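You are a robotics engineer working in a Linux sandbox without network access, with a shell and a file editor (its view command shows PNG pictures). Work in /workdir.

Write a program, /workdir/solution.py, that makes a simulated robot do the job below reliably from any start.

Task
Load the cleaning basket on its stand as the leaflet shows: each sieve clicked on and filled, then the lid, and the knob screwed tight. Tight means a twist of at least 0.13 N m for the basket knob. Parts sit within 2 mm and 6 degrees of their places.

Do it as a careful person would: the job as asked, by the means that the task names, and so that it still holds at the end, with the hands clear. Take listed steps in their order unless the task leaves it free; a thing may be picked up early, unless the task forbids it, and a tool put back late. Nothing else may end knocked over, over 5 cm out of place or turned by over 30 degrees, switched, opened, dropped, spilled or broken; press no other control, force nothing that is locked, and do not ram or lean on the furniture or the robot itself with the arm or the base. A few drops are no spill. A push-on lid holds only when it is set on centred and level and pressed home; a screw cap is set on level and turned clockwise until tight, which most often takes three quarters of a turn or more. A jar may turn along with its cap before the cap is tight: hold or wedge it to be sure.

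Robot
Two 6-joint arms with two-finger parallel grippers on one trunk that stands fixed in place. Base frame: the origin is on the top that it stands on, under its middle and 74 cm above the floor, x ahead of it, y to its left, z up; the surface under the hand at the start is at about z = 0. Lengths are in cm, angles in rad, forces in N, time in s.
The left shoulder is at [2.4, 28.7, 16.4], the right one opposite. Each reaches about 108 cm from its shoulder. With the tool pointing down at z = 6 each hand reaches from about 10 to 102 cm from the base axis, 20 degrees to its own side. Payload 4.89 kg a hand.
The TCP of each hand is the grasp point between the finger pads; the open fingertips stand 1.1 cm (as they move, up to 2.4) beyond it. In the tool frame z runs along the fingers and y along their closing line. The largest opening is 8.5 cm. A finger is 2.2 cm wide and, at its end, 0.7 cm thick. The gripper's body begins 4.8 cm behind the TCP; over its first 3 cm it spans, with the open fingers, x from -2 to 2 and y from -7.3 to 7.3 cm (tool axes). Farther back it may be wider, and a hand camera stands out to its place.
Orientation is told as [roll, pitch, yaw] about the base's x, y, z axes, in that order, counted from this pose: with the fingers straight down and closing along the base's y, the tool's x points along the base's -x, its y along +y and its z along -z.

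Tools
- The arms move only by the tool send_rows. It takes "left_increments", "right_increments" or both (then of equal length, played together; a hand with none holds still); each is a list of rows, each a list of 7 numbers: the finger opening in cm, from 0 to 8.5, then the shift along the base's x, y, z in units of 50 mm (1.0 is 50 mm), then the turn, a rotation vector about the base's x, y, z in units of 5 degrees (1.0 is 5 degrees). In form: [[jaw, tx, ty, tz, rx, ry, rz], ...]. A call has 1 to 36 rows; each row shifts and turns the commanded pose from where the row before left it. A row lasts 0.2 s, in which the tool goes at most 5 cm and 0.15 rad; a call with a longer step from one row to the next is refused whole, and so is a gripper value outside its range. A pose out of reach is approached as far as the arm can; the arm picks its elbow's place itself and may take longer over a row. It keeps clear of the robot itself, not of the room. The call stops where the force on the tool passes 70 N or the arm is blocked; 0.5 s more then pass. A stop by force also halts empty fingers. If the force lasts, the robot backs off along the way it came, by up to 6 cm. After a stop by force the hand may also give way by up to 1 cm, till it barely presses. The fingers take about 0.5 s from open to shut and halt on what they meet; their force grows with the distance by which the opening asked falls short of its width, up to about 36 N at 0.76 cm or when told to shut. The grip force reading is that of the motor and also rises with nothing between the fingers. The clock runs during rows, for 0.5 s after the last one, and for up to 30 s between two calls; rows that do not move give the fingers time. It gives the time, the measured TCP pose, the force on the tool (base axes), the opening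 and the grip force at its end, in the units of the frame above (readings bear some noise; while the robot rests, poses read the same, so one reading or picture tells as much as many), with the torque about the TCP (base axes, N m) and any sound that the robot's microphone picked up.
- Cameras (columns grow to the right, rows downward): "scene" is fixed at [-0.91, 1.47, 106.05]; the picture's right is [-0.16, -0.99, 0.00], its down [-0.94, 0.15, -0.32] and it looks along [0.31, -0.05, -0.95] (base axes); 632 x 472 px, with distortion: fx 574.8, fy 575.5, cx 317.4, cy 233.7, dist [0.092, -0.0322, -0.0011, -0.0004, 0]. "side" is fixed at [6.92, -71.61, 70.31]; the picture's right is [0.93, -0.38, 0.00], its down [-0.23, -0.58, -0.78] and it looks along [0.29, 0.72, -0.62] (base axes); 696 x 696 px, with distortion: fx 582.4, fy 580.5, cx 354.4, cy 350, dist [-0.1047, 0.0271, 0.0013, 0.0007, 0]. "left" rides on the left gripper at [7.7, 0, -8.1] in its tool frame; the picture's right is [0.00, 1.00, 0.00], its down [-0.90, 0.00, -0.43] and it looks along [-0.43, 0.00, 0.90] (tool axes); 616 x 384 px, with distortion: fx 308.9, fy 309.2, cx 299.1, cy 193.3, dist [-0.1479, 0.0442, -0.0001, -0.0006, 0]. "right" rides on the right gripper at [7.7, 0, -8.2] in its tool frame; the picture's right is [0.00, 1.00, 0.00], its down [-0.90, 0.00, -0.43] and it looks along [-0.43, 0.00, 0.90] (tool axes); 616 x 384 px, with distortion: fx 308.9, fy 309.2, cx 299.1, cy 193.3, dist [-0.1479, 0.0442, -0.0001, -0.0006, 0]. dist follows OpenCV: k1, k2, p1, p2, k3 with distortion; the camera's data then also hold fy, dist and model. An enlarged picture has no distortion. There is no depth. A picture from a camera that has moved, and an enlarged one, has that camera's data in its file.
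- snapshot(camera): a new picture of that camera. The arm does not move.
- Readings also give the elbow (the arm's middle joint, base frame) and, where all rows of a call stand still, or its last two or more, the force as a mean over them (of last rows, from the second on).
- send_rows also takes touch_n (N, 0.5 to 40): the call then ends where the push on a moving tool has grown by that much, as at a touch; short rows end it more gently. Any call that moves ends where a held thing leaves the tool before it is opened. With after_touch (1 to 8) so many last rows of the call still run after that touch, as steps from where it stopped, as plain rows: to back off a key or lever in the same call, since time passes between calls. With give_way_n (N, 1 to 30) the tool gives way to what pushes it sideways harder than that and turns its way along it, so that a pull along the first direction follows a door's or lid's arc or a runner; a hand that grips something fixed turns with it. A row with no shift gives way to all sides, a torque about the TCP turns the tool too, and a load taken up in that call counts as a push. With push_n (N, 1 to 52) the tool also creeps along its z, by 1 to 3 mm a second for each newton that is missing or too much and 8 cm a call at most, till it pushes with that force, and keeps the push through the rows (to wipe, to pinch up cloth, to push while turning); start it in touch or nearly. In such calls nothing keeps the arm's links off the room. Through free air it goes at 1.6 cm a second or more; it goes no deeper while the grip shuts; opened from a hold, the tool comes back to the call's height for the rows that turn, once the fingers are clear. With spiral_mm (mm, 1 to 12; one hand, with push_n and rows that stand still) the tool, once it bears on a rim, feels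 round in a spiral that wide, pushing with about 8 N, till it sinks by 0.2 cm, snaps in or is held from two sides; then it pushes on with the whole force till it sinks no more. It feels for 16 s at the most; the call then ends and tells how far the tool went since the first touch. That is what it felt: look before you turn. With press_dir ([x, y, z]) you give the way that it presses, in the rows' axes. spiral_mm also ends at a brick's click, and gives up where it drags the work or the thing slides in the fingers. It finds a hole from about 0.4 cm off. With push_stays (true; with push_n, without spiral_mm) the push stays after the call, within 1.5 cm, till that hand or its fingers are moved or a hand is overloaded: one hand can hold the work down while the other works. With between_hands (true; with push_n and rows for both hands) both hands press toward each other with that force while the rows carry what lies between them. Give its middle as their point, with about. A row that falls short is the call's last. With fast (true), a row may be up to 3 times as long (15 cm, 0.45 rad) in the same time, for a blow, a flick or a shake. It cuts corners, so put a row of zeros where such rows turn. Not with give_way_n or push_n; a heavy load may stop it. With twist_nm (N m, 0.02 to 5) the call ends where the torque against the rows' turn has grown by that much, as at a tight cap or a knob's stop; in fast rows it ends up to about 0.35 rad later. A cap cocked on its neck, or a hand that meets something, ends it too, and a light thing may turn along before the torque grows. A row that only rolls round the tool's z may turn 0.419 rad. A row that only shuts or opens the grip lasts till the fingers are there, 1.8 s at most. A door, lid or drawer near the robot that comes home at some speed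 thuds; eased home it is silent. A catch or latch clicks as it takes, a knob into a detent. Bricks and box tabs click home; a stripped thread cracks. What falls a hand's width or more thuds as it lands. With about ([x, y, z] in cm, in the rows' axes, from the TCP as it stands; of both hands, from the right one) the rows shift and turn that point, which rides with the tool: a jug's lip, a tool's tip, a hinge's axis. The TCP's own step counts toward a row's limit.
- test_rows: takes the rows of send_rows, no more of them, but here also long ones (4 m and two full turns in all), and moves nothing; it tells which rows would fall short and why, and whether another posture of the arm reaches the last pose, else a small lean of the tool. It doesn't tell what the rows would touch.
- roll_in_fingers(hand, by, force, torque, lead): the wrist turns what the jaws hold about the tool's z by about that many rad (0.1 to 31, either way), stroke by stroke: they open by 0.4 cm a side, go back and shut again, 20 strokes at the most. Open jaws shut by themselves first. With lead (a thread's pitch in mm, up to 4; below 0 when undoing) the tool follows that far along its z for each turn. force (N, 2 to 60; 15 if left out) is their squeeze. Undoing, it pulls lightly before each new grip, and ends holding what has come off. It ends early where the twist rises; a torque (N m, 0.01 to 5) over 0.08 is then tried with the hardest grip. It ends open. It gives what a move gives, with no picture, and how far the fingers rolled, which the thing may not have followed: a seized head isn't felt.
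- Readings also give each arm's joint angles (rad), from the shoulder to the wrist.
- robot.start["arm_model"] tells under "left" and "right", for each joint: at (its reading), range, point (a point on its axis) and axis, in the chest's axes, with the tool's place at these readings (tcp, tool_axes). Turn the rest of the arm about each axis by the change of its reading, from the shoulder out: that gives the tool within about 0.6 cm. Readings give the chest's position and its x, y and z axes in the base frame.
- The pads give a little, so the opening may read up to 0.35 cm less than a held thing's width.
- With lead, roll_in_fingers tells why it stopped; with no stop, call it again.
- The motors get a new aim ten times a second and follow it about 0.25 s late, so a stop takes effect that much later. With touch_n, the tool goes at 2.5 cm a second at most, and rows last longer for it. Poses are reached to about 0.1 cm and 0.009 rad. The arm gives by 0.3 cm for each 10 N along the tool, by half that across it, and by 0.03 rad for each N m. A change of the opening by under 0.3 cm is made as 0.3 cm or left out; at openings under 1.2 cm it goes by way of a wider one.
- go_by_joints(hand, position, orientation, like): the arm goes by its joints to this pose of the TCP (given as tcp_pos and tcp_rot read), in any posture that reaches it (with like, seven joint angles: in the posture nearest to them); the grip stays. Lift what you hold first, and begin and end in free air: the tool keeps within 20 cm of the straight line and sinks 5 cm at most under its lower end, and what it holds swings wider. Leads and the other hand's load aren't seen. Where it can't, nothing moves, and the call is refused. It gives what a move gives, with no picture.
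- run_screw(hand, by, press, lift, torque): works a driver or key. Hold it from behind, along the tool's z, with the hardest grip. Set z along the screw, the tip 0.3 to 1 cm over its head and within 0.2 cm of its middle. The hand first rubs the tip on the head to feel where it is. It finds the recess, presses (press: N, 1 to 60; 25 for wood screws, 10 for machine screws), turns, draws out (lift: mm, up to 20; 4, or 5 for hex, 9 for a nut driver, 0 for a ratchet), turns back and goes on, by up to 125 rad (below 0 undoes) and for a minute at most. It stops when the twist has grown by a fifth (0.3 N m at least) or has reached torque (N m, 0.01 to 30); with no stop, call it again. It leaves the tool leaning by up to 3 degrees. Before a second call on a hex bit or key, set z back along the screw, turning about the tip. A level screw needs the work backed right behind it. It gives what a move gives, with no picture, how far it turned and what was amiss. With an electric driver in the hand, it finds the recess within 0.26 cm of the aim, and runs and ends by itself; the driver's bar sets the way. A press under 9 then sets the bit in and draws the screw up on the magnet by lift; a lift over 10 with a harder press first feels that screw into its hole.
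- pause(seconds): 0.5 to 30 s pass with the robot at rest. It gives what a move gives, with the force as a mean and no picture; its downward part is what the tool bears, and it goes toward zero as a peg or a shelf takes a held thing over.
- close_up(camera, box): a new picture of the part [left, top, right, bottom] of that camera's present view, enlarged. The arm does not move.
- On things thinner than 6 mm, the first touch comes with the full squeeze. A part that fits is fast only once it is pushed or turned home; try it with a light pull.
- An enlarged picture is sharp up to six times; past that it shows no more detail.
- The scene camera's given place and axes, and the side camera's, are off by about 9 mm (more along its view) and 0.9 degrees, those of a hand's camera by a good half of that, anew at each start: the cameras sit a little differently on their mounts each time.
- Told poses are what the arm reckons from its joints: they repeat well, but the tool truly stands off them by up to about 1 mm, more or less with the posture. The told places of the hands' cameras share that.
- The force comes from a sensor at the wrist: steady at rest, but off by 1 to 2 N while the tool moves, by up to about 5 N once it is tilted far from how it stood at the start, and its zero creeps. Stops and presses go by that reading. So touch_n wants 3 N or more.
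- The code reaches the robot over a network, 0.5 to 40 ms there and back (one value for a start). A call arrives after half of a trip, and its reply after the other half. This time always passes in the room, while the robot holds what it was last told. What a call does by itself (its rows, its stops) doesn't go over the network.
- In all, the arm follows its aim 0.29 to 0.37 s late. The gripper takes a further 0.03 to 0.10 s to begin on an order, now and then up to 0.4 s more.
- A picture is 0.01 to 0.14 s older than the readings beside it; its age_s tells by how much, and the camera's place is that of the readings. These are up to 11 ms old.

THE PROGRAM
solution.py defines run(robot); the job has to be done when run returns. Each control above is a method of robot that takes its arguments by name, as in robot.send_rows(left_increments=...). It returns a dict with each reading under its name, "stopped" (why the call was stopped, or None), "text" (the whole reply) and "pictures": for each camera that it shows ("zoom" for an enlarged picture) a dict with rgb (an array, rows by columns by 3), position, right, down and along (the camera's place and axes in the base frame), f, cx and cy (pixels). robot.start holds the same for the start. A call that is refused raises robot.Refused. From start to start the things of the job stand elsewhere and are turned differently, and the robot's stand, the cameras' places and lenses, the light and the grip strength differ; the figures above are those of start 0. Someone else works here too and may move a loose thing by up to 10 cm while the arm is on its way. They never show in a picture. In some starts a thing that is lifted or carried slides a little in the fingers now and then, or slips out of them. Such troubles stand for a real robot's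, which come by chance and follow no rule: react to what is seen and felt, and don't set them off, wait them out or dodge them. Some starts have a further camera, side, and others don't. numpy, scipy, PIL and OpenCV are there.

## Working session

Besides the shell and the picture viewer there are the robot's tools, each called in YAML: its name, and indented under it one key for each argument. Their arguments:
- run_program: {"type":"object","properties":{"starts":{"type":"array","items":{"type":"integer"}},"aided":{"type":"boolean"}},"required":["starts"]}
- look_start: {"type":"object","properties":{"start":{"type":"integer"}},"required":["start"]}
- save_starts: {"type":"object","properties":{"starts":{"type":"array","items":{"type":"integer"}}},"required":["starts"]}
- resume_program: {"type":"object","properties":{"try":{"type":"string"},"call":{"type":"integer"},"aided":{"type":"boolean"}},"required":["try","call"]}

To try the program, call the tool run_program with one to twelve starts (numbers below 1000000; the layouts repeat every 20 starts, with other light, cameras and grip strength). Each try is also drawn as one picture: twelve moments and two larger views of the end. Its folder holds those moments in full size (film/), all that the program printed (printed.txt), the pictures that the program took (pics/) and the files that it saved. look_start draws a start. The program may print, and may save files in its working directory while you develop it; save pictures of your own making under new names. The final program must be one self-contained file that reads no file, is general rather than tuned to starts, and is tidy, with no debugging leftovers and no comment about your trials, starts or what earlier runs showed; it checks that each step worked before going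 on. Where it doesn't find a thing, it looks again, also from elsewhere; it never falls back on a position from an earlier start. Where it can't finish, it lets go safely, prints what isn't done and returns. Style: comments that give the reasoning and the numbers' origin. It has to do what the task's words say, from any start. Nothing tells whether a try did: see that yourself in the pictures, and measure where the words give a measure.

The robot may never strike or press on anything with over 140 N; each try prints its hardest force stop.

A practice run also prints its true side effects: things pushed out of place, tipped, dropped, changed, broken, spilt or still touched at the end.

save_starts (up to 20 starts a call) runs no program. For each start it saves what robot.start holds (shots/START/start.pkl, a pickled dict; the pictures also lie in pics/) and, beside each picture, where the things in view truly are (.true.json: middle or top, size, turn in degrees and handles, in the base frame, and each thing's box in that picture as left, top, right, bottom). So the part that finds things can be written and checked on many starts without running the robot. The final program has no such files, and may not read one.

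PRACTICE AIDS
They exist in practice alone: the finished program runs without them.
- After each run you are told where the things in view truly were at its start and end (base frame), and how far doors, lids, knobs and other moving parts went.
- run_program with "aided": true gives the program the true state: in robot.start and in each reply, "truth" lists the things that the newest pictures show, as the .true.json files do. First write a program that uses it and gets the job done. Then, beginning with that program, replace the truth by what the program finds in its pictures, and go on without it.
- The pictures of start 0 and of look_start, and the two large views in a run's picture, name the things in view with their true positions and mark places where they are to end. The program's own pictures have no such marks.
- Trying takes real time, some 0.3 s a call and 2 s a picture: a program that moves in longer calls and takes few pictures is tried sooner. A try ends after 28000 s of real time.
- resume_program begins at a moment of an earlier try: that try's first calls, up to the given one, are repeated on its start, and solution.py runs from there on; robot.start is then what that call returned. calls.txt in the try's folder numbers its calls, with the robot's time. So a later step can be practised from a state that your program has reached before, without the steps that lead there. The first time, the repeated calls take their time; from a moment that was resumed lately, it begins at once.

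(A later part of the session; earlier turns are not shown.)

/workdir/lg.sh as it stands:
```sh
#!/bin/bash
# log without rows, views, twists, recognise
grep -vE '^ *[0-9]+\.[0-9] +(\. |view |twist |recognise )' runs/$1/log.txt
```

run_program:
  starts: [70,71,72]
  aided: true

```text
start 70: the program ran to its end; ended at 987 s after 431 calls; force stops 0; side effects: none; picture: runs/032_start70/film.png
truly, at the start (base frame, cm): empty steel case middle [16.6, -19.4, 2.0], turned -94.0 degrees; empty steel case middle [18.3, -25.3, 2.0], turned -69.0 degrees; empty steel case middle [20.0, -31.3, 2.0], turned -44.0 degrees; gold bezel middle [22.0, -17.9, 1.8], turned -94.0 degrees; gold bezel middle [23.7, -23.8, 1.8], turned -69.0 degrees; gold bezel middle [25.3, -29.8, 1.8], turned -44.0 degrees; copper case cover middle [27.4, -16.3, 1.8], turned -94.0 degrees; copper case cover middle [29.0, -22.3, 1.8], turned -69.0 degrees; copper case cover middle [30.7, -28.3, 1.8], turned -44.0 degrees; gauze lid middle [38.9, 1.1, 0.6], turned -111.0 degrees; red rimmed sieve middle [14.4, 10.4, 1.6], turned 77.0 degrees; yellow rimmed sieve middle [19.4, 28.5, 1.6], turned 137.0 degrees; blue rimmed sieve middle [40.5, 25.9, 2.2], turned 80.0 degrees; basket knob middle [19.0, -7.5, 0.9], turned -109.0 degrees; winding key middle [33.9, -41.2, 2.3], turned -90.0 degrees; basket leaflet middle [58.6, 0.0, 13.3], turned -89.0 degrees
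truly, at the end (base frame, cm): 
clicking on the red sieve: the fingers met something above the red sieve
putting in the steel cases: dropped on purpose
putting in the steel cases: the right hand did not arrive (out of reach)
putting in the steel cases: the right hand did not arrive (out of reach)
putting in the steel cases: the right hand did not arrive (out of reach)
putting in the steel cases: the right hand did not arrive (out of reach)
putting in the steel cases: the right hand did not arrive (out of reach)
putting in the steel cases: the right hand did not arrive (out of reach)
putting in the steel cases: the right hand did not arrive (out of reach)
putting in the steel cases: the right hand did not arrive (out of reach)
putting in the steel cases: the right hand did not arrive (out of reach)
putting in the steel cases: the right hand did not arrive (out of reach)
putting in the steel cases: the right hand did not arrive (out of reach)
Not done: putting in the steel cases, and the steps after it.
The right hand is not parked: the right hand did not arrive (out of reach)

start 71: the program ran to its end; ended at 3815 s after 1776 calls; force stops 0; side effects: none; picture: runs/032_start71/film.png
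truly, at the start (base frame, cm): empty steel case middle [19.4, -9.5, 2.0], turned -149.0 degrees; empty steel case middle [15.5, -14.3, 2.0], turned -124.0 degrees; empty steel case middle [11.5, -19.1, 2.0], turned -99.0 degrees; gold bezel middle [23.7, -13.0, 1.8], turned -149.0 degrees; gold bezel middle [19.8, -17.8, 1.8], turned -124.0 degrees; gold bezel middle [15.9, -22.6, 1.8], turned -99.0 degrees; copper case cover middle [28.1, -16.6, 1.8], turned -149.0 degrees; copper case cover middle [24.1, -21.4, 1.8], turned -124.0 degrees; copper case cover middle [20.2, -26.2, 1.8], turned -99.0 degrees; gauze lid middle [42.8, -8.1, 0.6], turned -119.0 degrees; red rimmed sieve middle [17.0, 13.6, 1.6], turned -71.0 degrees; yellow rimmed sieve middle [43.0, 29.4, 1.6], turned 0.0 degrees; blue rimmed sieve middle [42.5, 14.7, 2.2], turned -99.0 degrees; basket knob middle [20.4, 2.9, 0.9], turned 147.0 degrees; basket leaflet middle [63.1, -5.7, 13.3], turned -89.0 degrees; winding key middle [38.9, -41.2, 2.3], turned -90.0 degrees
truly, at the end (base frame, cm): empty steel case middle [33.6, 0.1, 2.9], turned 91.0 degrees; empty steel case middle [28.9, 2.7, 2.9], turned 31.0 degrees; empty steel case middle [29.0, -2.8, 2.9], turned -29.0 degrees; gold bezel middle [28.9, 2.7, 5.0], turned 172.0 degrees; gold bezel middle [33.6, 0.0, 5.0], turned -124.0 degrees; gold bezel middle [29.0, -2.8, 5.0], turned -25.0 degrees; copper case cover middle [28.8, 2.6, 7.4], turned -129.0 degrees; copper case cover middle [24.2, -21.7, 1.8], turned -125.0 degrees; copper case cover middle [20.2, -26.5, 1.8], turned -100.0 degrees; gauze lid middle [42.8, -8.1, 0.6], turned -119.0 degrees; red rimmed sieve middle [30.5, 0.0, 3.8], turned -89.0 degrees; yellow rimmed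 sieve middle [30.5, 0.0, 6.1], turned 31.0 degrees; blue rimmed sieve middle [30.5, 0.0, 9.0], turned -88.0 degrees; basket knob middle [28.6, 13.9, 0.9], turned 146.0 degrees; pallet anchor middle [32.5, -40.8, 2.7], turned -90.0 degrees; winding key middle [38.9, -41.2, 2.3], turned -90.0 degrees
putting in the steel cases: dropped on purpose
putting in the steel cases: dropped on purpose
putting in the gold bezels: dropped on purpose
putting in the gold bezels: the fingers closed to 0.0 cm on the gold bezel
putting in the gold bezels: the fingers met something above the gold bezel
putting in the gold bezels: dropped on purpose
putting in the gold bezels: the fingers met something above the gold bezel
putting in the gold bezels: the gold bezel is not where it was
putting in the gold bezels: the fingers closed to 0.0 cm on the gold bezel
putting in the copper covers: dropped on purpose
putting in the copper covers: the fingers closed to 3.9 cm on the copper cover
putting in the copper covers: the fingers met something above the copper cover
putting in the copper covers: the fingers closed to 3.9 cm on the copper cover
putting in the copper covers: the fingers closed to 3.9 cm on the copper cover
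putting in the copper covers: the fingers closed to 3.9 cm on the copper cover
putting in the copper covers: the fingers closed to 3.9 cm on the copper cover
putting in the copper covers: the fingers met something above the copper cover
putting in the copper covers: the fingers met something above the copper cover
putting in the copper covers: the fingers closed to 3.9 cm on the copper cover
putting in the copper covers: the fingers met something above the copper cover
putting in the copper covers: the fingers met something above the copper cover
Not done: putting in the copper covers, and the steps after it.

start 72: the program ran to its end; ended at 2789 s after 980 calls; force stops 0; side effects: none; picture: runs/032_start72/film.png
truly, at the start (base frame, cm): empty steel case middle [10.4, -11.1, 2.0], turned -75.0 degrees; empty steel case middle [14.0, -16.2, 2.0], turned -50.0 degrees; empty steel case middle [17.6, -21.3, 2.0], turned -25.0 degrees; gold bezel middle [14.9, -7.9, 1.8], turned -75.0 degrees; gold bezel middle [18.5, -13.0, 1.8], turned -50.0 degrees; gold bezel middle [22.1, -18.0, 1.8], turned -25.0 degrees; copper case cover middle [19.5, -4.7, 1.8], turned -75.0 degrees; copper case cover middle [23.1, -9.7, 1.8], turned -50.0 degrees; copper case cover middle [26.7, -14.8, 1.8], turned -25.0 degrees; gauze lid middle [43.3, 1.9, 0.6], turned -88.0 degrees; red rimmed sieve middle [25.3, 11.5, 1.6], turned -177.0 degrees; yellow rimmed sieve middle [34.3, 33.3, 1.6], turned -147.0 degrees; blue rimmed sieve middle [44.6, 15.8, 2.2], turned -90.0 degrees; basket knob middle [44.0, -25.7, 0.9], turned 102.0 degrees; basket leaflet middle [62.8, 1.0, 13.3], turned -92.0 degrees; winding key middle [38.9, -41.2, 2.3], turned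 -90.0 degrees
truly, at the end (base frame, cm): empty steel case middle [31.1, -1.5, 4.1], turned 172.0 degrees; empty steel case middle [33.6, 0.0, 2.9], turned -176.0 degrees; empty steel case middle [17.6, -21.3, 2.0], turned -25.0 degrees; gold bezel middle [14.9, -7.9, 1.8], turned -75.0 degrees; gold bezel middle [18.5, -13.0, 1.8], turned -50.0 degrees; gold bezel middle [22.1, -18.0, 1.8], turned -25.0 degrees; copper case cover middle [19.5, -4.7, 1.8], turned -75.0 degrees; copper case cover middle [23.1, -9.7, 1.8], turned -50.0 degrees; copper case cover middle [26.7, -14.8, 1.8], turned -25.0 degrees; gauze lid middle [43.3, 1.9, 0.6], turned -88.0 degrees; red rimmed sieve middle [30.5, 0.0, 3.8], turned 150.0 degrees; yellow rimmed sieve middle [34.3, 33.3, 1.6], turned -147.0 degrees; blue rimmed sieve middle [44.6, 15.8, 2.2], turned -90.0 degrees; basket knob middle [44.0, -25.7, 0.9], turned 102.0 degrees; escape wheel middle [26.1, -47.8, 2.7], turned -90.0 degrees; large clock wheel middle [26.1, -41.2, 2.7], turned -90.0 degrees
putting in the steel cases: dropped on purpose
putting in the steel cases: the steel case would not go onto its seat
putting in the steel cases: the steel case needs another grip
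putting in the steel cases: the steel case is not where it was
putting in the steel cases: dropped on purpose
putting in the steel cases: the right hand did not arrive (out of reach)
putting in the steel cases: the right hand did not arrive (out of reach)
putting in the steel cases: the right hand did not arrive (out of reach)
putting in the steel cases: the right hand did not arrive (out of reach)
putting in the steel cases: the right hand did not arrive (out of reach)
putting in the steel cases: the right hand did not arrive (out of reach)
putting in the steel cases: the right hand did not arrive (out of reach)
Not done: putting in the steel cases, and the steps after it.
The right hand is not parked: the right hand did not arrive (out of reach)
```

```bash
cd /workdir; grep -n -m3 'did not arrive' runs/032_start70/log.txt; n=$(grep -n -m1 'did not arrive' runs/032_start70/log.txt | cut -d: -f1); sed -n "$((n-34)),$((n+14))p" runs/032_start70/log.txt | cut -c1-330
```

```text
595: 947.9 SETBACK putting in the steel cases the right hand did not arrive (out of reach)
601: 952.1 SETBACK putting in the steel cases the right hand did not arrive (out of reach)
607: 955.6 SETBACK putting in the steel cases the right hand did not arrive (out of reach)
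 880.9    . r 4  [33.56, -41.0, 16.99] [-0.004, 0.454, 0.597] F [-0.4, 0.8, -1.7] Tz 0.060 w 8.520 0.100 ['head pan, tilt: [-0.038, 1.166]']
 880.9    view 195 two_views
 880.9 stray steel case [ 22.35  -41.283   1.472] [-0.014 -0.751  0.   ] 0.148 0.111 -127.577 
 880.9 stray steel case [ 22.35  -41.283   1.472] [-0.014 -0.751  0.   ] 0.148 0.111 -131.566 UPTURNED
 880.9    truth [([26.4, -1.7, 3.9], 133), ([18.3, -25.3, 2.0], 0), ([20.0, -31.3, 2.0], 0), ([27.4, -16.3, 1.8], 0), ([29.0, -22.3, 1.8], 0), ([30.7, -28.3, 1.8], 0)]
 880.9 found steel case [26.186 -1.475  3.593] [0.633 0.543 0.   ] 0.458
 880.9    truth [([26.4, -1.7, 3.9], 133), ([18.3, -25.3, 2.0], 0), ([20.0, -31.3, 2.0], 0), ([27.4, -16.3, 1.8], 0), ([29.0, -22.3, 1.8], 0), ([30.7, -28.3, 1.8], 0)]
 880.9 plan right [-0.8   -0.832  4.05   1.   ] [26.186 -1.475  3.593] [0.633 0.543 0.   ] gap -0.017 10.849
 915.0    . r 24  [26.48, -2.38, 11.91] [0.051, 0.0, -0.794] F [0.3, -0.4, 0.4] Tz 0.020 w 5.000 0.100 ['head pan, tilt: [-0.038, 1.166]']
 915.0    view 196 take
 915.0       recognise [26.186 -1.475  3.593] [('steel ', 0.64, 27), ('steel ', 0.64, 51)] [26.224 -1.511  3.471]
 915.0 seen steel case [26.224 -1.511  3.471] [0.639 0.522 0.   ] 0.262 0.641 UPTURNED
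 919.5    . r 2  [26.37, -2.37, 9.87] [0.07, -0.007, -0.803] F [0.3, -0.6, 0.6] Tz 0.020 w 5.000 0.000 ['head pan, tilt: [-0.038, 1.166]']
 922.0    . r 9 {'touch_n': 5} [26.6, -2.15, 6.19] [0.075, -0.014, -0.803] F [0.0, -0.4, 0.2] Tz 0.010 w 5.000 0.100 ['head pan, tilt: [-0.038, 1.166]']
 923.6    . r 5 {'touch_n': 5} [26.66, -2.14, 5.87] [0.066, -0.005, -0.801] F [-0.2, 0.0, 2.9] Tz 0.000 w 5.040 0.300 ['head pan, tilt: [-0.038, 1.166]']
 924.4    . r 1  [26.66, -2.14, 5.87] [0.066, -0.005, -0.803] F [0.2, -0.1, 2.7] Tz 0.010 w 5.040 0.900 ['head pan, tilt: [-0.038, 1.166]']
 925.2    . r 1  [26.64, -2.19, 5.87] [0.068, -0.005, -0.802] F [-0.7, 1.4, 3.6] Tz -0.050 w 5.000 0.000 ['head pan, tilt: [-0.038, 1.166]']
 926.0    . r 1  [26.64, -2.19, 5.87] [0.068, -0.005, -0.802] F [-0.7, 1.1, 3.4] Tz -0.060 w 5.000 0.100 ['head pan, tilt: [-0.038, 1.166]']
 926.0    view 197 take
 926.0 last [ 0.125 -0.18  -0.216] [0.633 0.525 0.   ] 0.502 short 0.000
 929.2    . r 2  [26.54, -2.27, 6.22] [0.078, -0.009, -0.794] F [-4.7, -3.4, 13.1] Tz 0.010 w 3.680 29.500 ['head pan, tilt: [-0.038, 1.166]']
 930.4    . r 3  [26.59, -2.26, 9.96] [0.07, -0.009, -0.794] F [0.0, -0.4, 0.4] Tz -0.020 w 3.680 29.100 ['head pan, tilt: [-0.038, 1.166]']
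 931.4    . r 2  [26.61, -2.25, 10.38] [0.07, -0.009, -0.794] F [0.0, -0.3, -0.2] Tz -0.010 w 3.680 28.600 ['head pan, tilt: [-0.038, 1.166]']
 931.4    view 198 in_fingers
 931.4 in_fingers steel case [-0.511  0.355  0.834] [0.636 0.522 0.   ] -1.038 0.111 3.680
 931.4 spot [38.2 10.8  0. ]
 936.3    . r 8  [37.16, 11.88, 10.17] [0.012, -0.831, -0.802] F [0.6, -3.1, 0.1] Tz 0.150 w 3.680 28.900 ['head pan, tilt: [-0.038, 1.166]']
 940.5    . r 18 {'touch_n': 5} [37.17, 11.8, 3.38] [0.012, -0.831, -0.802] F [0.3, -2.5, 1.1] Tz 0.140 w 3.680 28.600 ['head pan, tilt: [-0.038, 1.166]']
 941.3    . r 1  [37.18, 11.91, 3.37] [0.012, -0.831, -0.802] F [0.2, -2.4, 0.4] Tz 0.150 w 3.680 28.800 ['head pan, tilt: [-0.038, 1.166]']
 943.9    . r 10 {'touch_n': 6} [37.16, 11.88, 2.38] [0.012, -0.831, -0.802] F [0.3, -3.1, 0.7] Tz 0.190 w 3.680 28.800 ['head pan, tilt: [-0.038, 1.166]']
 943.9 lowered steel case [ 0.   0.  -0.1] [ 0.3 -3.1  0.7]
 945.1    . r 2  [37.16, 11.89, 2.38] [0.012, -0.831, -0.802] F [0.6, -2.5, 0.6] Tz 0.130 w 4.160 0.000 ['head pan, tilt: [-0.038, 1.166]']
 946.4    . r 3  [33.97, 14.97, 6.39] [0.012, -0.831, -0.802] F [1.5, -2.8, 0.4] Tz 0.080 w 4.160 0.000 ['head pan, tilt: [-0.038, 1.166]']
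 947.9    . r 29  [27.94, 21.0, 14.18] [0.012, -0.831, -0.802] F [0.7, -2.9, 0.6] Tz 0.130 w 4.160 0.000 ['right hand out of reach, approached as far as the arm can: row 4 (row 4: the arm would meet the other arm; short by 3.9 cm and 0.0 rad)', 'head pan, tilt: [-0.038, 1.166]']
 947.9 SETBACK putting in the steel cases the right hand did not arrive (out of reach)
 949.1    . r 2  [27.94, 21.09, 14.18] [0.012, -0.831, -0.802] F [1.1, -2.9, 0.8] Tz 0.110 w 4.760 0.100 ['head pan, tilt: [-0.038, 1.166]']
 949.9    . r 2  [27.94, 21.09, 14.18] [0.012, -0.831, -0.802] F [0.7, -3.0, 0.5] Tz 0.140 w 4.760 0.000 ['right hand out of reach, approached as far as the arm can: row 1 (row 1: the arm would meet the other arm; short by 4.2 cm and 0.0 rad)', 'head pan, tilt: [-0.038, 1.166]']
 950.7    . r 18 {'touch_n': 10} [27.94, 20.98, 14.29] [0.012, -0.831, -0.802] F [0.5, -2.8, 0.5] Tz 0.130 w 4.760 0.000 ['right hand out of reach, approached as far as the arm can: row 1 (row 1: the arm would meet the other arm; short by 1.8 cm and 0.0 rad)', 'head pan, tilt: [-0.038, 1.166]']
 950.7 STEP putting in the steel cases 2
 952.1    . r 25  [27.93, 20.96, 14.26] [0.012, -0.831, -0.802] F [0.8, -2.5, 0.8] Tz 0.100 w 8.520 0.000 ['right hand out of reach, approached as far as the arm can: row 1 (row 1: the arm would meet the other arm; short by 4.0 cm and 0.0 rad)', 'head pan, tilt: [-0.038, 1.166]']
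 952.1 SETBACK putting in the steel cases the right hand did not arrive (out of reach)
 953.1    . r 2  [27.93, 20.96, 14.26] [0.012, -0.831, -0.802] F [0.5, -2.8, 0.8] Tz 0.150 w 8.520 0.000 ['head pan, tilt: [-0.038, 1.166]']
 954.0    . r 2  [27.93, 20.96, 14.26] [0.012, -0.831, -0.802] F [0.8, -2.7, 0.8] Tz 0.110 w 8.520 0.000 ['right hand out of reach, approached as far as the arm can: row 1 (row 1: the arm would meet the other arm; short by 4.1 cm and 0.0 rad)', 'head pan, tilt: [-0.038, 1.166]']
 954.8    . r 17 {'touch_n': 10} [27.93, 20.96, 14.26] [0.012, -0.831, -0.802] F [0.5, -2.7, 0.9] Tz 0.140 w 8.520 0.000 ['right hand out of reach, approached as far as the arm can: row 1 (row 1: the arm would meet the other arm; short by 2.0 cm and 0.0 rad)', 'head pan, tilt: [-0.038, 1.166]']
 954.8 STEP putting in the steel cases 3
 955.6    . r 25  [27.93, 20.96, 14.26] [0.012, -0.831, -0.802] F [0.5, -2.8, 1.3] Tz 0.140 w 8.520 0.100 ['right hand out of reach, approached as far as the arm can: row 1 (row 1: the arm would meet the other arm; short by 4.1 cm and 0.0 rad)', 'head pan, tilt: [-0.038, 1.166]']
 955.6 SETBACK putting in the steel cases the right hand did not arrive (out of reach)
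 956.6    . r 2  [27.93, 20.96, 14.26] [0.012, -0.831, -0.802] F [0.6, -2.7, 0.8] Tz 0.130 w 8.520 0.100 ['head pan, tilt: [-0.038, 1.166]']
 957.4    . r 2  [27.93, 20.96, 14.26] [0.012, -0.831, -0.802] F [0.3, -2.6, 1.2] Tz 0.140 w 8.520 0.100 ['right hand out of reach, approached as far as the arm can: row 1 (row 1: the arm would meet the other arm; short by 4.1 cm and 0.0 rad)', 'head pan, tilt: [-0.038, 1.166]']
```

```bash
cd /workdir && n=$(grep -n -m1 'did not arrive' runs/032_start72/log.txt | cut -d: -f1); sed -n "$((n-16)),$((n+10))p" runs/032_start72/log.txt | cut -c1-330
```

```text
2726.5 stray steel case [ 32.684 -39.415  -0.182] [-0.001 -0.004  0.   ] 0.200 0.081 -140.316 UPTURNED
2726.5    truth [([31.1, -1.5, 4.1], 90), ([33.6, 0.0, 2.9], 180), ([17.6, -21.3, 2.0], 0), ([19.5, -4.7, 1.8], 0), ([23.1, -9.7, 1.8], 0), ([26.7, -14.8, 1.8], 0)]
2726.5 RUMMAGE steel case [ 26.62 -42.21   0.  ]
2746.1    . r 4  [32.38, -39.22, 16.99] [0.0, -0.005, -0.705] F [-0.4, 0.1, 0.4] Tz -0.020 w 8.480 0.100 
2746.1    view 584 two_views
2747.7    . r 4  [24.69, -48.4, 16.97] [0.0, 0.002, -0.704] F [-0.3, 0.9, 0.2] Tz -0.030 w 8.480 0.000 
2747.7    view 585 two_views
2747.7 stray steel case [ 25.347 -40.117   0.735] [0.786 0.201 0.   ] 0.114 0.008 -153.548 
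2747.7 stray steel case [ 25.347 -40.117   0.735] [0.786 0.201 0.   ] 0.114 0.008 -152.948 UPTURNED
2747.7    truth [([31.1, -1.5, 4.1], 90), ([33.6, 0.0, 2.9], 180), ([17.6, -21.3, 2.0], 0), ([19.5, -4.7, 1.8], 0), ([23.1, -9.7, 1.8], 0), ([26.7, -14.8, 1.8], 0)]
2747.7 RUMMAGE steel case [ 11.35 -38.45   0.  ]
2747.7    truth [([31.1, -1.5, 4.1], 90), ([33.6, 0.0, 2.9], 180), ([17.6, -21.3, 2.0], 0), ([19.5, -4.7, 1.8], 0), ([23.1, -9.7, 1.8], 0), ([26.7, -14.8, 1.8], 0)]
2747.7 found steel case [33.642 -0.015  2.51 ] [0.008 0.003 0.   ] 0.572
2747.7    truth [([31.1, -1.5, 4.1], 90), ([33.6, 0.0, 2.9], 180), ([17.6, -21.3, 2.0], 0), ([19.5, -4.7, 1.8], 0), ([23.1, -9.7, 1.8], 0), ([26.7, -14.8, 1.8], 0)]
2747.7 plan right [0.087 0.6   3.2   0.25 ] [33.642 -0.015  2.51 ] [0.008 0.003 0.   ] gap -0.352 14.367
2767.8    . r 18  [24.82, -47.09, 17.07] [-0.011, 0.016, -0.674] F [-0.5, 0.4, 0.0] Tz 0.000 w 4.170 0.000 ["right hand out of reach, approached as far as the arm can: row 2 (row 2: the arm would meet the robot's body; short by 2.9 cm and 0.07 rad)"]
2767.8 SETBACK putting in the steel cases the right hand did not arrive (out of reach)
2768.9    . r 2  [24.82, -47.09, 17.06] [-0.011, 0.016, -0.674] F [-0.6, 0.3, 0.0] Tz 0.000 w 4.760 0.000 
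2769.8    . r 1  [24.82, -47.09, 17.06] [-0.011, 0.016, -0.674] F [-0.6, 0.5, 0.3] Tz 0.000 w 4.760 0.100 
2769.8 STEP putting in the steel cases 6
2771.3    . r 16  [24.84, -46.99, 17.04] [-0.011, 0.016, -0.674] F [-0.7, 0.6, 0.3] Tz 0.000 w 8.520 0.100 ["right hand out of reach, approached as far as the arm can: row 1 (row 1: the arm would meet the robot's body; short by 4.0 cm and 0.07 rad)"]
2771.3 SETBACK putting in the steel cases the right hand did not arrive (out of reach)
2772.5    . r 2  [24.83, -46.99, 17.04] [-0.011, 0.016, -0.674] F [-0.9, 0.4, 0.0] Tz -0.010 w 8.520 0.000 
2773.4    . r 1  [24.83, -46.99, 17.04] [-0.011, 0.016, -0.674] F [-0.7, 0.6, 0.1] Tz 0.000 w 8.520 0.100 
2773.4 STEP putting in the steel cases 7
2774.3    . r 16  [24.87, -46.85, 17.06] [-0.011, 0.016, -0.665] F [-0.4, 0.6, 0.1] Tz -0.010 w 8.520 0.000 ["right hand out of reach, approached as far as the arm can: row 1 (row 1: the arm would meet the robot's body; short by 4.0 cm and 0.07 rad)"]
2774.3 SETBACK putting in the steel cases the right hand did not arrive (out of reach)
```

```bash
cd /workdir && ./lg.sh 032_start70 | grep -vE 'truth|stray' | awk '$1>80' | cut -c1-250 | head -60
```

```text
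 117.2 seen basket knob [19.035 -7.556 -0.037] [-0.001 -0.     0.   ] 0.000 0.697 
 126.7 last [-0.015 -0.023  0.037] [-0.002  0.009  0.   ] 0.686 short 0.000
 129.9 in_fingers basket knob [-0.055 -0.01   0.028] [0.001 0.006 0.   ] 0.000 0.692 2.640
 129.9 spot [ 11.  -11.6   0. ]
 140.7 lowered basket knob [0.06  0.    0.049] [0.1 0.2 0.9]
 143.1 STEP clicking on the red sieve 0
 143.1 found red sieve [14.453 10.4    0.035] [-0.002 -0.001  0.   ] 0.877
 146.6 plan left [0.   0.   1.68 0.25] [14.453 10.4    0.035] [-0.002 -0.001  0.   ] gap 1.998 1.000
 150.1 seen red sieve [14.395 10.357 -0.03 ] [-0.001 -0.     0.   ] 0.829 0.731 
 154.3 SETBACK clicking on the red sieve the fingers met something above the red sieve
 157.0 STEP clicking on the red sieve 1
 160.6 inspect red sieve [ 0.414 -0.397  0.479] [-0.001  0.002  0.   ] 0.072 1.038 53.312
 164.6 survey left [('yellow sieve', [19.4, 28.5, 0.0]), ('blue sieve', [40.5, 25.9, 0.0]), ('gauze lid', [38.9, 1.1, 0.1]), ('steel case', [18.3, -25.4, 1.4]), ('copper cover', [30.8, -28.3, 1.5]), ('steel case', [20.0, -31.4, 1.4]), ('gold bezel', 
 164.6 found red sieve [18.554 14.138  0.033] [-0.003 -0.001  0.   ] 0.878
 164.6 plan left [0.   0.   1.68 0.25] [18.554 14.138  0.033] [-0.003 -0.001  0.   ] gap 5.247 1.000
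 175.7 seen red sieve [18.568 14.119 -0.001] [ 0.    -0.001  0.   ] 0.829 0.703 
 183.9 last [-0.006  0.003 -0.037] [-0.001 -0.002  0.   ] 0.616 short 0.000
 188.8 in_fingers red sieve [ 0.06  -0.043 -0.091] [ 0.001 -0.007  0.   ] -0.012 0.722 1.640
 196.4 lowered red sieve [-0.049 -0.023  0.126] [-0.1  0.1  2.7]
 202.1 inspect red sieve [-0.029 -0.012  0.105] [ 0.002 -0.002  0.   ] 0.806 0.057 0.812
 217.8 inspect red sieve [-0.02  -0.008  0.011] [ 0.    -0.001  0.   ] 0.778 0.053 0.812
 217.8 STEP putting in the steel cases 0
 222.2 survey left [('yellow sieve', [19.4, 28.5, 0.0]), ('blue sieve', [40.5, 25.9, 0.0]), ('gauze lid', [38.9, 1.1, 0.1]), ('steel case', [18.3, -25.4, 1.4]), ('copper cover', [30.8, -28.3, 1.5]), ('steel case', [20.0, -31.4, 1.4]), ('gold bezel', 
 243.4 survey right [('yellow sieve', [19.4, 28.5, 0.0]), ('blue sieve', [40.5, 25.9, 0.0]), ('gauze lid', [38.9, 1.1, 0.1]), ('steel case', [18.3, -25.4, 1.4]), ('copper cover', [30.8, -28.3, 1.5]), ('steel case', [20.0, -31.4, 1.4]), ('gold bezel',
 243.4 found steel case [ 16.641 -19.316   1.416] [ 0.001 -0.007  0.   ] 0.764
 243.4 plan right [-0.079  0.     3.92   0.25 ] [ 16.641 -19.316   1.416] [ 0.001 -0.007  0.   ] gap 0.853 1.317
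 303.0 seen steel case [ 16.585 -19.429   1.493] [-0.    -0.014  0.   ] 1.492 0.684 
 312.5 last [-0.025  0.01   0.069] [ 0.    -0.001  0.   ] 0.723 short 0.000
 316.2 in_fingers steel case [ 0.015 -0.04   0.02 ] [-0.016 -0.01   0.   ] 0.000 0.752 3.920
 332.6 passed 3.120 [-0.3 -1.2  1.4] [-1.9  2.1 -0.8] 3.920
 348.8 DROPPED upside down steel case basket [25.643 -1.279  6.111]
 348.8 SETBACK putting in the steel cases dropped on purpose
 351.2 STEP putting in the steel cases 1
 354.0 inspect steel case [ 0.028 -0.298  0.015] [-0.01  -0.009  0.   ] 0.159 0.066 -2.500
 360.6 inspect steel case [ 0.42  -0.134 -0.104] [-0.005 -0.001  0.   ] 0.196 0.045 -14.500
 367.7 inspect steel case [-0.307 -0.557  0.566] [-0.002 -0.004  0.   ] 0.189 0.079 -66.500
 367.7 RUMMAGE steel case [25.453  0.004  2.211]
 397.4 survey right [('yellow sieve', [19.4, 28.5, 0.0]), ('blue sieve', [40.5, 25.9, 0.0]), ('gauze lid', [38.9, 1.1, 0.1]), ('steel case', [18.3, -25.4, 1.4]), ('copper cover', [30.8, -28.3, 1.5]), ('steel case', [20.0, -31.4, 1.4]), ('gold bezel',
 397.4 RUMMAGE steel case [25.643 -1.279  0.   ]
 466.2 survey left [('yellow sieve', [19.4, 28.5, 0.0]), ('blue sieve', [40.5, 25.9, 0.0]), ('gauze lid', [38.9, 1.1, 0.1]), ('steel case', [18.3, -25.4, 1.4]), ('copper cover', [30.8, -28.3, 1.5]), ('steel case', [20.0, -31.4, 1.4]), ('gold bezel', 
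 481.0 survey right [('yellow sieve', [19.4, 28.5, 0.0]), ('blue sieve', [40.5, 25.9, 0.0]), ('gauze lid', [38.9, 1.1, 0.1]), ('steel case', [18.3, -25.4, 1.4]), ('copper cover', [30.8, -28.3, 1.5]), ('steel case', [20.0, -31.4, 1.4]), ('gold bezel',
 529.0 survey left [('yellow sieve', [19.4, 28.5, 0.0]), ('blue sieve', [40.5, 25.9, 0.0]), ('gauze lid', [38.9, 1.1, 0.1]), ('steel case', [18.3, -25.4, 1.4]), ('copper cover', [30.8, -28.3, 1.5]), ('steel case', [20.0, -31.4, 1.4]), ('gold bezel', 
 539.0 survey right [('yellow sieve', [19.4, 28.5, 0.0]), ('blue sieve', [40.5, 25.9, 0.0]), ('steel case', [18.3, -25.4, 1.4]), ('copper cover', [30.8, -28.3, 1.5]), ('steel case', [20.0, -31.4, 1.4]), ('gold bezel', [25.4, -29.8, 1.6]), ('gold beze
 602.5 survey left [('yellow sieve', [19.4, 28.5, 0.0]), ('blue sieve', [40.5, 25.9, 0.0]), ('steel case', [18.3, -25.4, 1.4]), ('copper cover', [30.8, -28.3, 1.5]), ('steel case', [20.0, -31.4, 1.4]), ('gold bezel', [25.4, -29.8, 1.6]), ('gold bezel
 615.3 survey right [('blue sieve', [40.5, 25.9, 0.0]), ('steel case', [18.3, -25.4, 1.4]), ('copper cover', [30.8, -28.3, 1.5]), ('steel case', [20.0, -31.4, 1.4]), ('gold bezel', [25.4, -29.8, 1.6]), ('gold bezel', [23.7, -23.8, 1.6]), ('basket kno
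 671.0 survey left [('blue sieve', [40.5, 25.9, 0.0]), ('copper cover', [30.8, -28.3, 1.5]), ('gold bezel', [25.4, -29.8, 1.6]), ('basket knob', [11.0, -11.7, -0.1]), ('gold bezel', [22.0, -17.9, 1.6]), ('copper cover', [27.4, -16.4, 1.6]), ('gauze l
 671.0 RUMMAGE steel case [25.453  0.004  2.211]
 711.7 RUMMAGE steel case [37.86  2.71  0.  ]
 735.3 RUMMAGE steel case [10.8  -9.29  0.  ]
 764.1 RUMMAGE steel case [ 16.16 -19.79   0.  ]
 783.8 RUMMAGE steel case [ 28.88 -22.11   0.  ]
 805.4 RUMMAGE steel case [ 27.5  -39.12   0.  ]
 828.8 RUMMAGE steel case [ 33.56 -40.49   0.  ]
 851.5 RUMMAGE steel case [ 21.28 -42.11   0.  ]
 880.9 found steel case [26.186 -1.475  3.593] [0.633 0.543 0.   ] 0.458
 880.9 plan right [-0.8   -0.832  4.05   1.   ] [26.186 -1.475  3.593] [0.633 0.543 0.   ] gap -0.017 10.849
 915.0 seen steel case [26.224 -1.511  3.471] [0.639 0.522 0.   ] 0.262 0.641 UPTURNED
 926.0 last [ 0.125 -0.18  -0.216] [0.633 0.525 0.   ] 0.502 short 0.000
 931.4 in_fingers steel case [-0.511  0.355  0.834] [0.636 0.522 0.   ] -1.038 0.111 3.680
 931.4 spot [38.2 10.8  0. ]
```

```bash
cd /workdir && ./lg.sh 032_start71 | grep -E 'SETBACK|DROPPED|found|RUMMAGE|UPTURNED|passed|STEP|survey' | grep -v stray | awk '$1>100' | cut -c1-130 | awk '{k=$2; if (k==p && (k=="RUMMAGE"||k=="survey")) {n++} else {if(n) print "      ... +" n; n=0; print}; p=k}' | head -120
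```

```text
 140.2 STEP clicking on the red sieve 0
 142.8 survey left [('blue sieve', [42.5, 14.7, 0.1]), ('yellow sieve', [43.0, 29.4, 0.1]), ('steel case', [19.5, -9.8, 1.2]), ('g
 142.8 found red sieve [17.045 13.554  0.08 ] [-0.005 -0.002  0.   ] 0.887
 193.0 STEP putting in the steel cases 0
 197.3 survey left [('blue sieve', [42.5, 14.7, 0.1]), ('yellow sieve', [43.0, 29.4, 0.1]), ('steel case', [19.5, -9.8, 1.2]), ('g
      ... +1
 213.9 found steel case [19.535 -9.761  1.217] [-0.012 -0.003  0.   ] 0.880
 293.9 passed 3.130 [-5.3  3.1 -3.1] [ 2.7  1.7 -3.3] 3.920
 309.4 DROPPED upside down steel case edge [ 26.233 -11.778   3.5  ]
 309.4 SETBACK putting in the steel cases dropped on purpose
 311.8 STEP putting in the steel cases 1
 339.5 survey right [('blue sieve', [42.5, 14.7, 0.1]), ('yellow sieve', [43.0, 29.4, 0.1]), ('gauze lid', [42.8, -7.9, 0.2]), ('s
 339.5 RUMMAGE steel case [ 26.233 -11.778   0.   ]
 390.6 found steel case [ 26.561 -10.719   0.559] [-0.346  0.259  0.   ] 0.535
 412.4 seen steel case [ 26.509 -10.732   0.582] [-0.319  0.255  0.   ] 2.958 0.791 UPTURNED
 440.0 seen steel case [ 36.563 -16.295  -0.079] [ 0.021 -0.003  0.   ] 2.958 0.837 UPTURNED
 474.2 passed 3.130 [-6.1  3.4 -3.5] [ 3.9  1.8 -3.4] 3.920
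 538.9 found steel case [ 15.567 -14.114   1.443] [ 0.007 -0.005  0.   ] 0.865
 572.7 passed 3.130 [-5.5  3.9 -3.1] [ 3.1  1.6 -1.4] 3.920
 588.6 DROPPED upside down steel case basket [32.751  0.039  6.086]
 588.6 SETBACK putting in the steel cases dropped on purpose
 591.4 STEP putting in the steel cases 2
 608.1 RUMMAGE steel case [30.474  0.049  2.186]
 615.3 found steel case [32.642  0.081  4.062] [-0.013  0.312  0.   ] 0.511
 636.0 seen steel case [32.671  0.11   4.009] [-0.007  0.297  0.   ] 0.009 0.701 UPTURNED
 667.0 seen steel case [22.153 10.709 -0.08 ] [-0.013  0.003  0.   ] 0.009 0.897 UPTURNED
 699.8 passed 3.130 [ 3.5  0.7 -3.1] [-6.4  4.6 -3.1] 3.920
 767.8 found steel case [ 11.63  -19.003   1.391] [0.005 0.002 0.   ] 0.771
 855.4 STEP making room 0
 855.4 STEP clicking on the yellow sieve 0
 855.4 found yellow sieve [42.952 29.406  0.114] [-0.001 -0.     0.   ] 0.907
 915.8 STEP putting in the gold bezels 0
 915.8 found gold bezel [ 23.812 -12.865   1.661] [ 0.002 -0.005  0.   ] 0.934
 950.2 passed 3.490 [-5.3  3.6 -3.3] [ 3.2  2.  -3.4] 3.460
 966.2 DROPPED upside down gold bezel edge [25.387 -9.797  3.5  ]
 966.2 SETBACK putting in the gold bezels dropped on purpose
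 968.8 STEP putting in the gold bezels 1
 993.9 survey right [('blue sieve', [42.5, 14.7, 0.1]), ('gauze lid', [42.8, -7.9, 0.2]), ('gold bezel', [19.9, -17.7, 1.6]), ('co
 993.9 RUMMAGE gold bezel [25.387 -9.797  0.   ]
1052.5 found gold bezel [25.266 -9.792  0.548] [-0.315  0.254  0.   ] 0.780
1077.7 seen gold bezel [25.235 -9.785  0.527] [-0.304  0.247  0.   ] 0.000 0.865 UPTURNED
1109.9 seen gold bezel [ 36.761 -16.351  -0.047] [-0.002 -0.005  0.   ] 0.000 0.867 UPTURNED
1139.4 passed 3.460 [-5.9  4.3 -3.4] [ 2.7  1.9 -2.1] 3.490
1189.7 SETBACK putting in the gold bezels the fingers closed to 0.0 cm on the gold bezel
1192.6 STEP putting in the gold bezels 2
1216.3 survey left [('blue sieve', [42.5, 14.7, 0.1]), ('gauze lid', [42.8, -7.9, 0.2]), ('gold bezel', [20.6, -26.2, -0.3]), ('go
1216.3 RUMMAGE gold bezel [19.   7.6  0. ]
1278.2 survey right [('blue sieve', [42.5, 14.7, 0.1]), ('gauze lid', [42.8, -7.9, 0.2]), ('gold bezel', [20.6, -26.2, -0.3]), ('g
1278.2 found gold bezel [ 19.852 -17.698   1.648] [ 0.001 -0.003  0.   ] 0.882
1383.7 found gold bezel [ 20.569 -26.209  -0.288] [-0.001 -0.002  0.   ] 0.605
1390.5 seen gold bezel [ 20.234 -26.951  -0.752] [-0.001  0.     0.   ] 0.000 0.700 UPTURNED
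1397.6 SETBACK putting in the gold bezels the fingers met something above the gold bezel
1400.7 STEP putting in the gold bezels 3
1427.4 survey right [('blue sieve', [42.5, 14.7, 0.1]), ('gauze lid', [42.8, -7.9, 0.2]), ('gold bezel', [19.3, 6.7, 0.1]), ('copp
1427.4 RUMMAGE gold bezel [ 20.569 -26.209   0.   ]
1486.1 found gold bezel [ 15.911 -22.622   1.595] [-0.001  0.     0.   ] 0.637
1561.6 passed 3.490 [-5.8  3.1 -3.5] [2.8 1.3 0.2] 3.460
1577.1 DROPPED upside down gold bezel edge [ 30.298 -14.038   3.5  ]
1577.1 SETBACK putting in the gold bezels dropped on purpose
1579.8 STEP putting in the gold bezels 4
1604.4 survey right [('blue sieve', [42.5, 14.7, 0.1]), ('gauze lid', [42.8, -7.9, 0.2]), ('gold bezel', [19.3, 6.7, 0.1]), ('copp
1604.4 found gold bezel [19.268  6.674  0.086] [-0.006 -0.004  0.   ] 0.912
1711.3 found gold bezel [ 20.527 -26.23   -0.207] [-0.001 -0.001  0.   ] 0.604
1721.8 seen gold bezel [ 20.26  -26.99   -0.762] [ 0.006 -0.001  0.   ] 0.000 0.694 UPTURNED
1729.6 SETBACK putting in the gold bezels the fingers met something above the gold bezel
1732.7 STEP putting in the gold bezels 5
1759.1 survey right [('blue sieve', [42.5, 14.7, 0.1]), ('gauze lid', [42.8, -7.9, 0.2]), ('copper cover', [16.1, -22.7, -0.9]), (
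1759.1 RUMMAGE gold bezel [ 20.527 -26.23    0.   ]
1855.3 survey left [('blue sieve', [42.5, 14.7, 0.1]), ('gauze lid', [42.8, -7.9, 0.2]), ('basket knob', [28.7, 13.8, -0.1])] 11
      ... +6
2099.9 RUMMAGE gold bezel [30.496  0.053  4.48 ]
      ... +2
2192.3 found gold bezel [ 20.166 -25.974   0.519] [-0.    -0.005  0.   ] 0.545
2212.5 SETBACK putting in the gold bezels the gold bezel is not where it was
2218.7 STEP putting in the gold bezels 6
2242.9 survey right [('blue sieve', [42.5, 14.7, 0.1]), ('gauze lid', [42.8, -7.9, 0.2]), ('copper cover', [28.1, -16.6, 1.6]), ('
2242.9 RUMMAGE gold bezel [ 20.166 -25.974   0.   ]
2337.3 survey left [('blue sieve', [42.5, 14.7, 0.1]), ('gauze lid', [42.8, -7.9, 0.2]), ('basket knob', [28.8, 13.9, -0.1])] 12
      ... +6
2541.9 RUMMAGE gold bezel [30.496  0.053  4.48 ]
      ... +7
2742.7 found gold bezel [ 30.289 -14.082   0.704] [-0.348  0.275  0.   ] 0.754
2769.4 seen gold bezel [ 30.219 -14.04    0.553] [-0.332  0.262  0.   ] 0.000 0.851 UPTURNED
2798.6 seen gold bezel [ 36.677 -16.354  -0.06 ] [-0.002 -0.005  0.   ] 0.000 0.867 UPTURNED
2826.6 passed 3.380 [-5.5  3.4 -3.3] [ 2.   1.4 -1.6] 3.490
2872.7 SETBACK putting in the gold bezels the fingers closed to 0.0 cm on the gold bezel
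2876.0 STEP putting in the gold bezels 7
2898.8 survey left [('blue sieve', [42.5, 14.7, 0.1]), ('gauze lid', [42.8, -7.9, 0.2]), ('basket knob', [28.6, 13.9, -0.1]), ('go
2898.8 found gold bezel [46.622  2.107 -0.134] [-0.003 -0.005  0.   ] 0.864
2960.9 STEP making room 0
2960.9 STEP clicking on the blue sieve 0
2960.9 found blue sieve [42.478 14.717  0.107] [-0.001  0.     0.   ] 0.829
3006.3 STEP putting in the copper covers 0
3010.4 survey left [('gauze lid', [42.8, -7.9, 0.2]), ('basket knob', [28.6, 13.9, -0.1])] 12
      ... +5
3213.6 found copper cover [ 28.27  -16.77    1.662] [ 0.001 -0.008  0.   ] 0.898
3283.7 passed 3.020 [-5.8  4.1 -3.4] [ 3.2  2.2 -4.2] 3.020
3299.4 DROPPED upside down copper cover basket [29.495  2.226 12.01 ]
3299.4 SETBACK putting in the copper covers dropped on purpose
3301.7 STEP putting in the copper covers 1
3316.5 RUMMAGE copper cover [30.487  0.049  6.81 ]
3320.4 found copper cover [28.759  2.655  7.312] [-0.004  0.001  0.   ] 0.611
3339.2 seen copper cover [28.815  2.646  6.963] [-0.01  -0.001  0.   ] 0.000 0.834 UPTURNED
3350.1 SETBACK putting in the copper covers the fingers closed to 3.9 cm on the copper cover
3353.0 STEP putting in the copper covers 2
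3368.7 found copper cover [28.517  2.884  6.898] [0.009 0.004 0.   ] 0.352
3375.0 seen copper cover [28.838  2.612  7.076] [-0.005 -0.006  0.   ] 0.000 0.763 UPTURNED
3380.8 SETBACK putting in the copper covers the fingers met something above the copper cover
3383.4 STEP putting in the copper covers 3
3401.2 RUMMAGE copper cover [30.487  0.049  6.81 ]
3405.9 found copper cover [28.794  2.647  7.026] [0.004 0.001 0.   ] 0.693
3420.9 seen copper cover [28.802  2.655  7.038] [-0.001  0.001  0.   ] 0.000 0.799 UPTURNED
3431.8 SETBACK putting in the copper covers the fingers closed to 3.9 cm on the copper cover
3434.6 STEP putting in the copper covers 4
3450.1 RUMMAGE copper cover [30.487  0.049  6.81 ]
3453.9 found copper cover [28.674  2.676  7.456] [0.003 0.002 0.   ] 0.613
3470.6 seen copper cover [28.77   2.688  7.049] [0.003 0.002 0.   ] 0.000 0.725 UPTURNED
3480.9 SETBACK putting in the copper covers the fingers closed to 3.9 cm on the copper cover
3483.7 STEP putting in the copper covers 5
3500.8 RUMMAGE copper cover [30.487  0.049  6.81 ]
```

```bash
cd /workdir && awk '$1>1139 && $1<1193' runs/032_start71/log.txt | cut -c1-200; awk '$1>2850 && $1<2874' runs/032_start71/log.txt | cut -c1-200
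```

```text
1139.4    . l 2  [31.24, -12.49, 24.01] [-1.573, 0.007, 0.517] F [-5.9, 4.3, -3.4] Tz 0.430 w 3.460 37.900 
1139.4 passed 3.460 [-5.9  4.3 -3.4] [ 2.7  1.9 -2.1] 3.490
1140.6    . r 2  [33.17, -15.9, 23.99] [-2.302, 1.564, 2.932] F [2.5, 1.8, -2.7] Tz 0.410 w 5.440 0.100 
1144.6    . r 17  [36.0, -33.96, 28.04] [-0.002, -0.004, -0.002] F [-0.2, 0.2, 0.6] Tz -0.010 w 5.440 0.000 
1147.8    . l 13  [31.17, -12.52, 23.98] [-0.005, -0.005, 0.519] F [0.1, 1.1, -1.1] Tz 0.010 w 3.460 37.800 
1148.8    . l 2  [31.18, -12.51, 24.62] [-0.007, -0.005, 0.519] F [-1.0, 1.0, -1.1] Tz -0.010 w 3.460 38.300 
1148.8    view 204 in_fingers
1148.8 in_fingers gold bezel [-0.057 -0.013  0.022] [ 0.012 -0.012  0.   ] 0.000 0.630 3.460
1148.8 spot [19.   7.6  0. ]
1155.1    . l 10  [19.06, 7.62, 24.54] [0.007, -0.002, 0.518] F [0.2, 0.8, -1.1] Tz 0.010 w 3.460 37.700 
1162.9    . l 36 {'touch_n': 5} [19.08, 7.63, 10.26] [0.0, 0.002, 0.519] F [0.3, 0.4, -1.1] Tz 0.020 w 3.460 37.700 
1167.5    . l 20 {'touch_n': 5} [19.09, 7.6, 2.62] [0.0, 0.002, 0.519] F [0.1, 0.8, -0.3] Tz 0.020 w 3.460 38.000 
1168.3    . l 1  [19.0, 7.58, 2.72] [0.0, 0.002, 0.519] F [-0.6, 1.1, -0.5] Tz 0.010 w 3.460 37.300 
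1169.2    . l 1  [19.1, 7.7, 2.72] [0.0, 0.002, 0.519] F [0.1, 1.0, -0.8] Tz 0.010 w 3.460 37.500 
1170.0    . l 1  [19.09, 7.6, 2.7] [0.0, 0.002, 0.519] F [0.5, 0.9, -1.2] Tz 0.010 w 3.460 37.800 
1171.9    . l 9 {'touch_n': 6} [19.05, 7.56, 2.26] [0.0, 0.002, 0.519] F [-0.6, 1.0, -0.4] Tz 0.010 w 3.460 37.600 ["stopped in row 7 (left hand): the force on the tool changed by as much as was asked
1171.9 lowered gold bezel [-0.01  -0.06   0.402] [-0.6  1.  -0.4]
1173.1    . l 2  [19.05, 7.56, 2.26] [0.0, 0.002, 0.519] F [-0.3, 1.1, -1.3] Tz 0.010 w 3.920 0.100 
1174.4    . l 3  [19.03, 7.61, 8.24] [0.0, 0.002, 0.519] F [0.3, 0.5, -1.2] Tz -0.020 w 3.920 0.000 
1174.4 plan left [0.   0.   3.45 0.25] [19.   7.6  0. ] [0. 0. 0.] gap 2.352 1.000
1176.8    . l 9  [19.04, 7.65, 8.43] [-0.005, 0.003, 0.0] F [-0.3, 0.6, -1.4] Tz 0.020 w 4.430 0.100 
1176.8    view 205 take
1176.8       recognise [19.   7.6  0. ] [('gold b', 0.81, 69), ('gold b', 0.51, 21)] [19.046  7.555 -0.023]
1176.8 seen gold bezel [19.046  7.555 -0.023] [-0.003 -0.007  0.   ] 0.000 0.811 
1181.8    . l 2  [19.06, 7.54, 6.31] [0.003, -0.004, 0.002] F [-0.8, 1.2, -0.9] Tz 0.010 w 4.430 0.100 
1184.3    . l 9 {'touch_n': 5} [19.12, 7.5, 2.89] [0.003, 0.005, 0.002] F [-0.1, 0.9, -0.1] Tz 0.010 w 4.430 0.000 
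1186.1    . l 6 {'touch_n': 5} [18.99, 7.59, 2.3] [-0.003, -0.003, -0.005] F [-0.2, 1.0, -0.5] Tz 0.010 w 4.430 0.000 
1186.9    . l 1  [19.08, 7.59, 2.41] [-0.003, -0.003, -0.005] F [-0.7, 0.9, -0.6] Tz 0.000 w 4.430 0.100 
1186.9    view 206 take
1186.9 last [-0.024 -0.016 -0.015] [-0.    -0.009  0.   ] 0.851 short 0.000
1189.7    . l 2  [19.12, 7.56, 2.82] [-0.001, -0.002, -0.005] F [-0.8, 2.1, 1.2] Tz 0.000 w 0.000 27.800 ['stopped in row 2 (left hand): the held thing left the tool; the commanded pose is now the mea
1189.7 SETBACK putting in the gold bezels the fingers closed to 0.0 cm on the gold bezel
1191.0    . l 2  [19.11, 7.57, 2.85] [-0.001, -0.002, -0.005] F [-1.0, 1.5, 1.0] Tz 0.000 w 0.610 0.500 
1192.6    . l 5  [19.1, 7.57, 16.98] [-0.003, -0.003, -0.005] F [0.1, 0.9, -1.2] Tz -0.020 w 0.610 0.000 
1192.6 STEP putting in the gold bezels 2
2852.9    . l 20 {'touch_n': 5} [46.26, 1.24, 2.62] [0.003, 0.0, 0.518] F [-0.6, 1.2, -2.0] Tz 0.020 w 3.380 37.700 
2853.7    . l 1  [46.22, 1.19, 2.73] [0.003, 0.0, 0.518] F [-0.3, 1.4, -2.3] Tz 0.010 w 3.380 37.600 
2854.5    . l 1  [46.35, 1.24, 2.81] [0.003, 0.0, 0.518] F [-0.2, 1.2, -2.2] Tz 0.000 w 3.380 37.200 
2855.3    . l 1  [46.35, 1.24, 2.81] [0.003, 0.0, 0.518] F [0.0, 1.2, -2.1] Tz 0.000 w 3.380 38.000 
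2857.4    . l 10 {'touch_n': 6} [46.29, 1.23, 2.25] [0.003, 0.0, 0.518] F [0.3, 0.6, -0.6] Tz 0.000 w 3.380 38.000 ["stopped in row 8 (left hand): the force on the tool changed by as much as was asked
2857.4 lowered gold bezel [-0.01 -0.02  0.37] [ 0.3  0.6 -0.6]
2858.7    . l 2  [46.29, 1.23, 2.25] [0.003, 0.0, 0.518] F [0.4, 0.8, -0.9] Tz 0.000 w 3.920 0.000 
2859.9    . l 3  [46.27, 1.28, 8.27] [0.003, 0.0, 0.518] F [0.0, 0.5, -1.4] Tz -0.010 w 3.920 0.100 
2859.9 plan left [0.   0.   3.45 0.25] [46.2  1.2  0. ] [0. 0. 0.] gap 1.008 1.000
2862.3    . l 9  [46.21, 1.18, 8.37] [0.0, 0.004, 0.001] F [0.1, 0.8, -1.0] Tz 0.010 w 4.390 0.100 
2862.3    view 575 take
2862.3       recognise [46.2  1.2  0. ] [('gold b', 0.82, 72), ('gold b', 0.49, 19)] [46.33   1.239 -0.065]
2862.3 seen gold bezel [46.33   1.239 -0.065] [-0.005 -0.     0.   ] 0.000 0.824 
2866.2    . l 2  [46.31, 1.27, 6.33] [-0.002, 0.004, 0.003] F [-0.4, 0.9, -0.9] Tz 0.010 w 4.390 0.000 
2868.6    . l 9 {'touch_n': 5} [46.34, 1.27, 2.91] [0.0, -0.007, 0.003] F [-0.1, 1.2, -0.4] Tz 0.010 w 4.390 0.000 
2870.4    . l 6 {'touch_n': 5} [46.37, 1.25, 2.38] [-0.002, 0.002, -0.005] F [0.2, 0.8, -0.8] Tz 0.020 w 4.390 0.000 
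2870.4    view 576 take
2870.4 last [0.013 0.002 0.012] [-0.001 -0.008  0.   ] 0.826 short 0.000
2872.7    . l 2  [46.32, 1.21, 2.77] [0.0, 0.002, -0.005] F [-2.6, 0.0, 10.0] Tz 0.000 w 0.000 28.200 
2872.7 SETBACK putting in the gold bezels the fingers closed to 0.0 cm on the gold bezel
```

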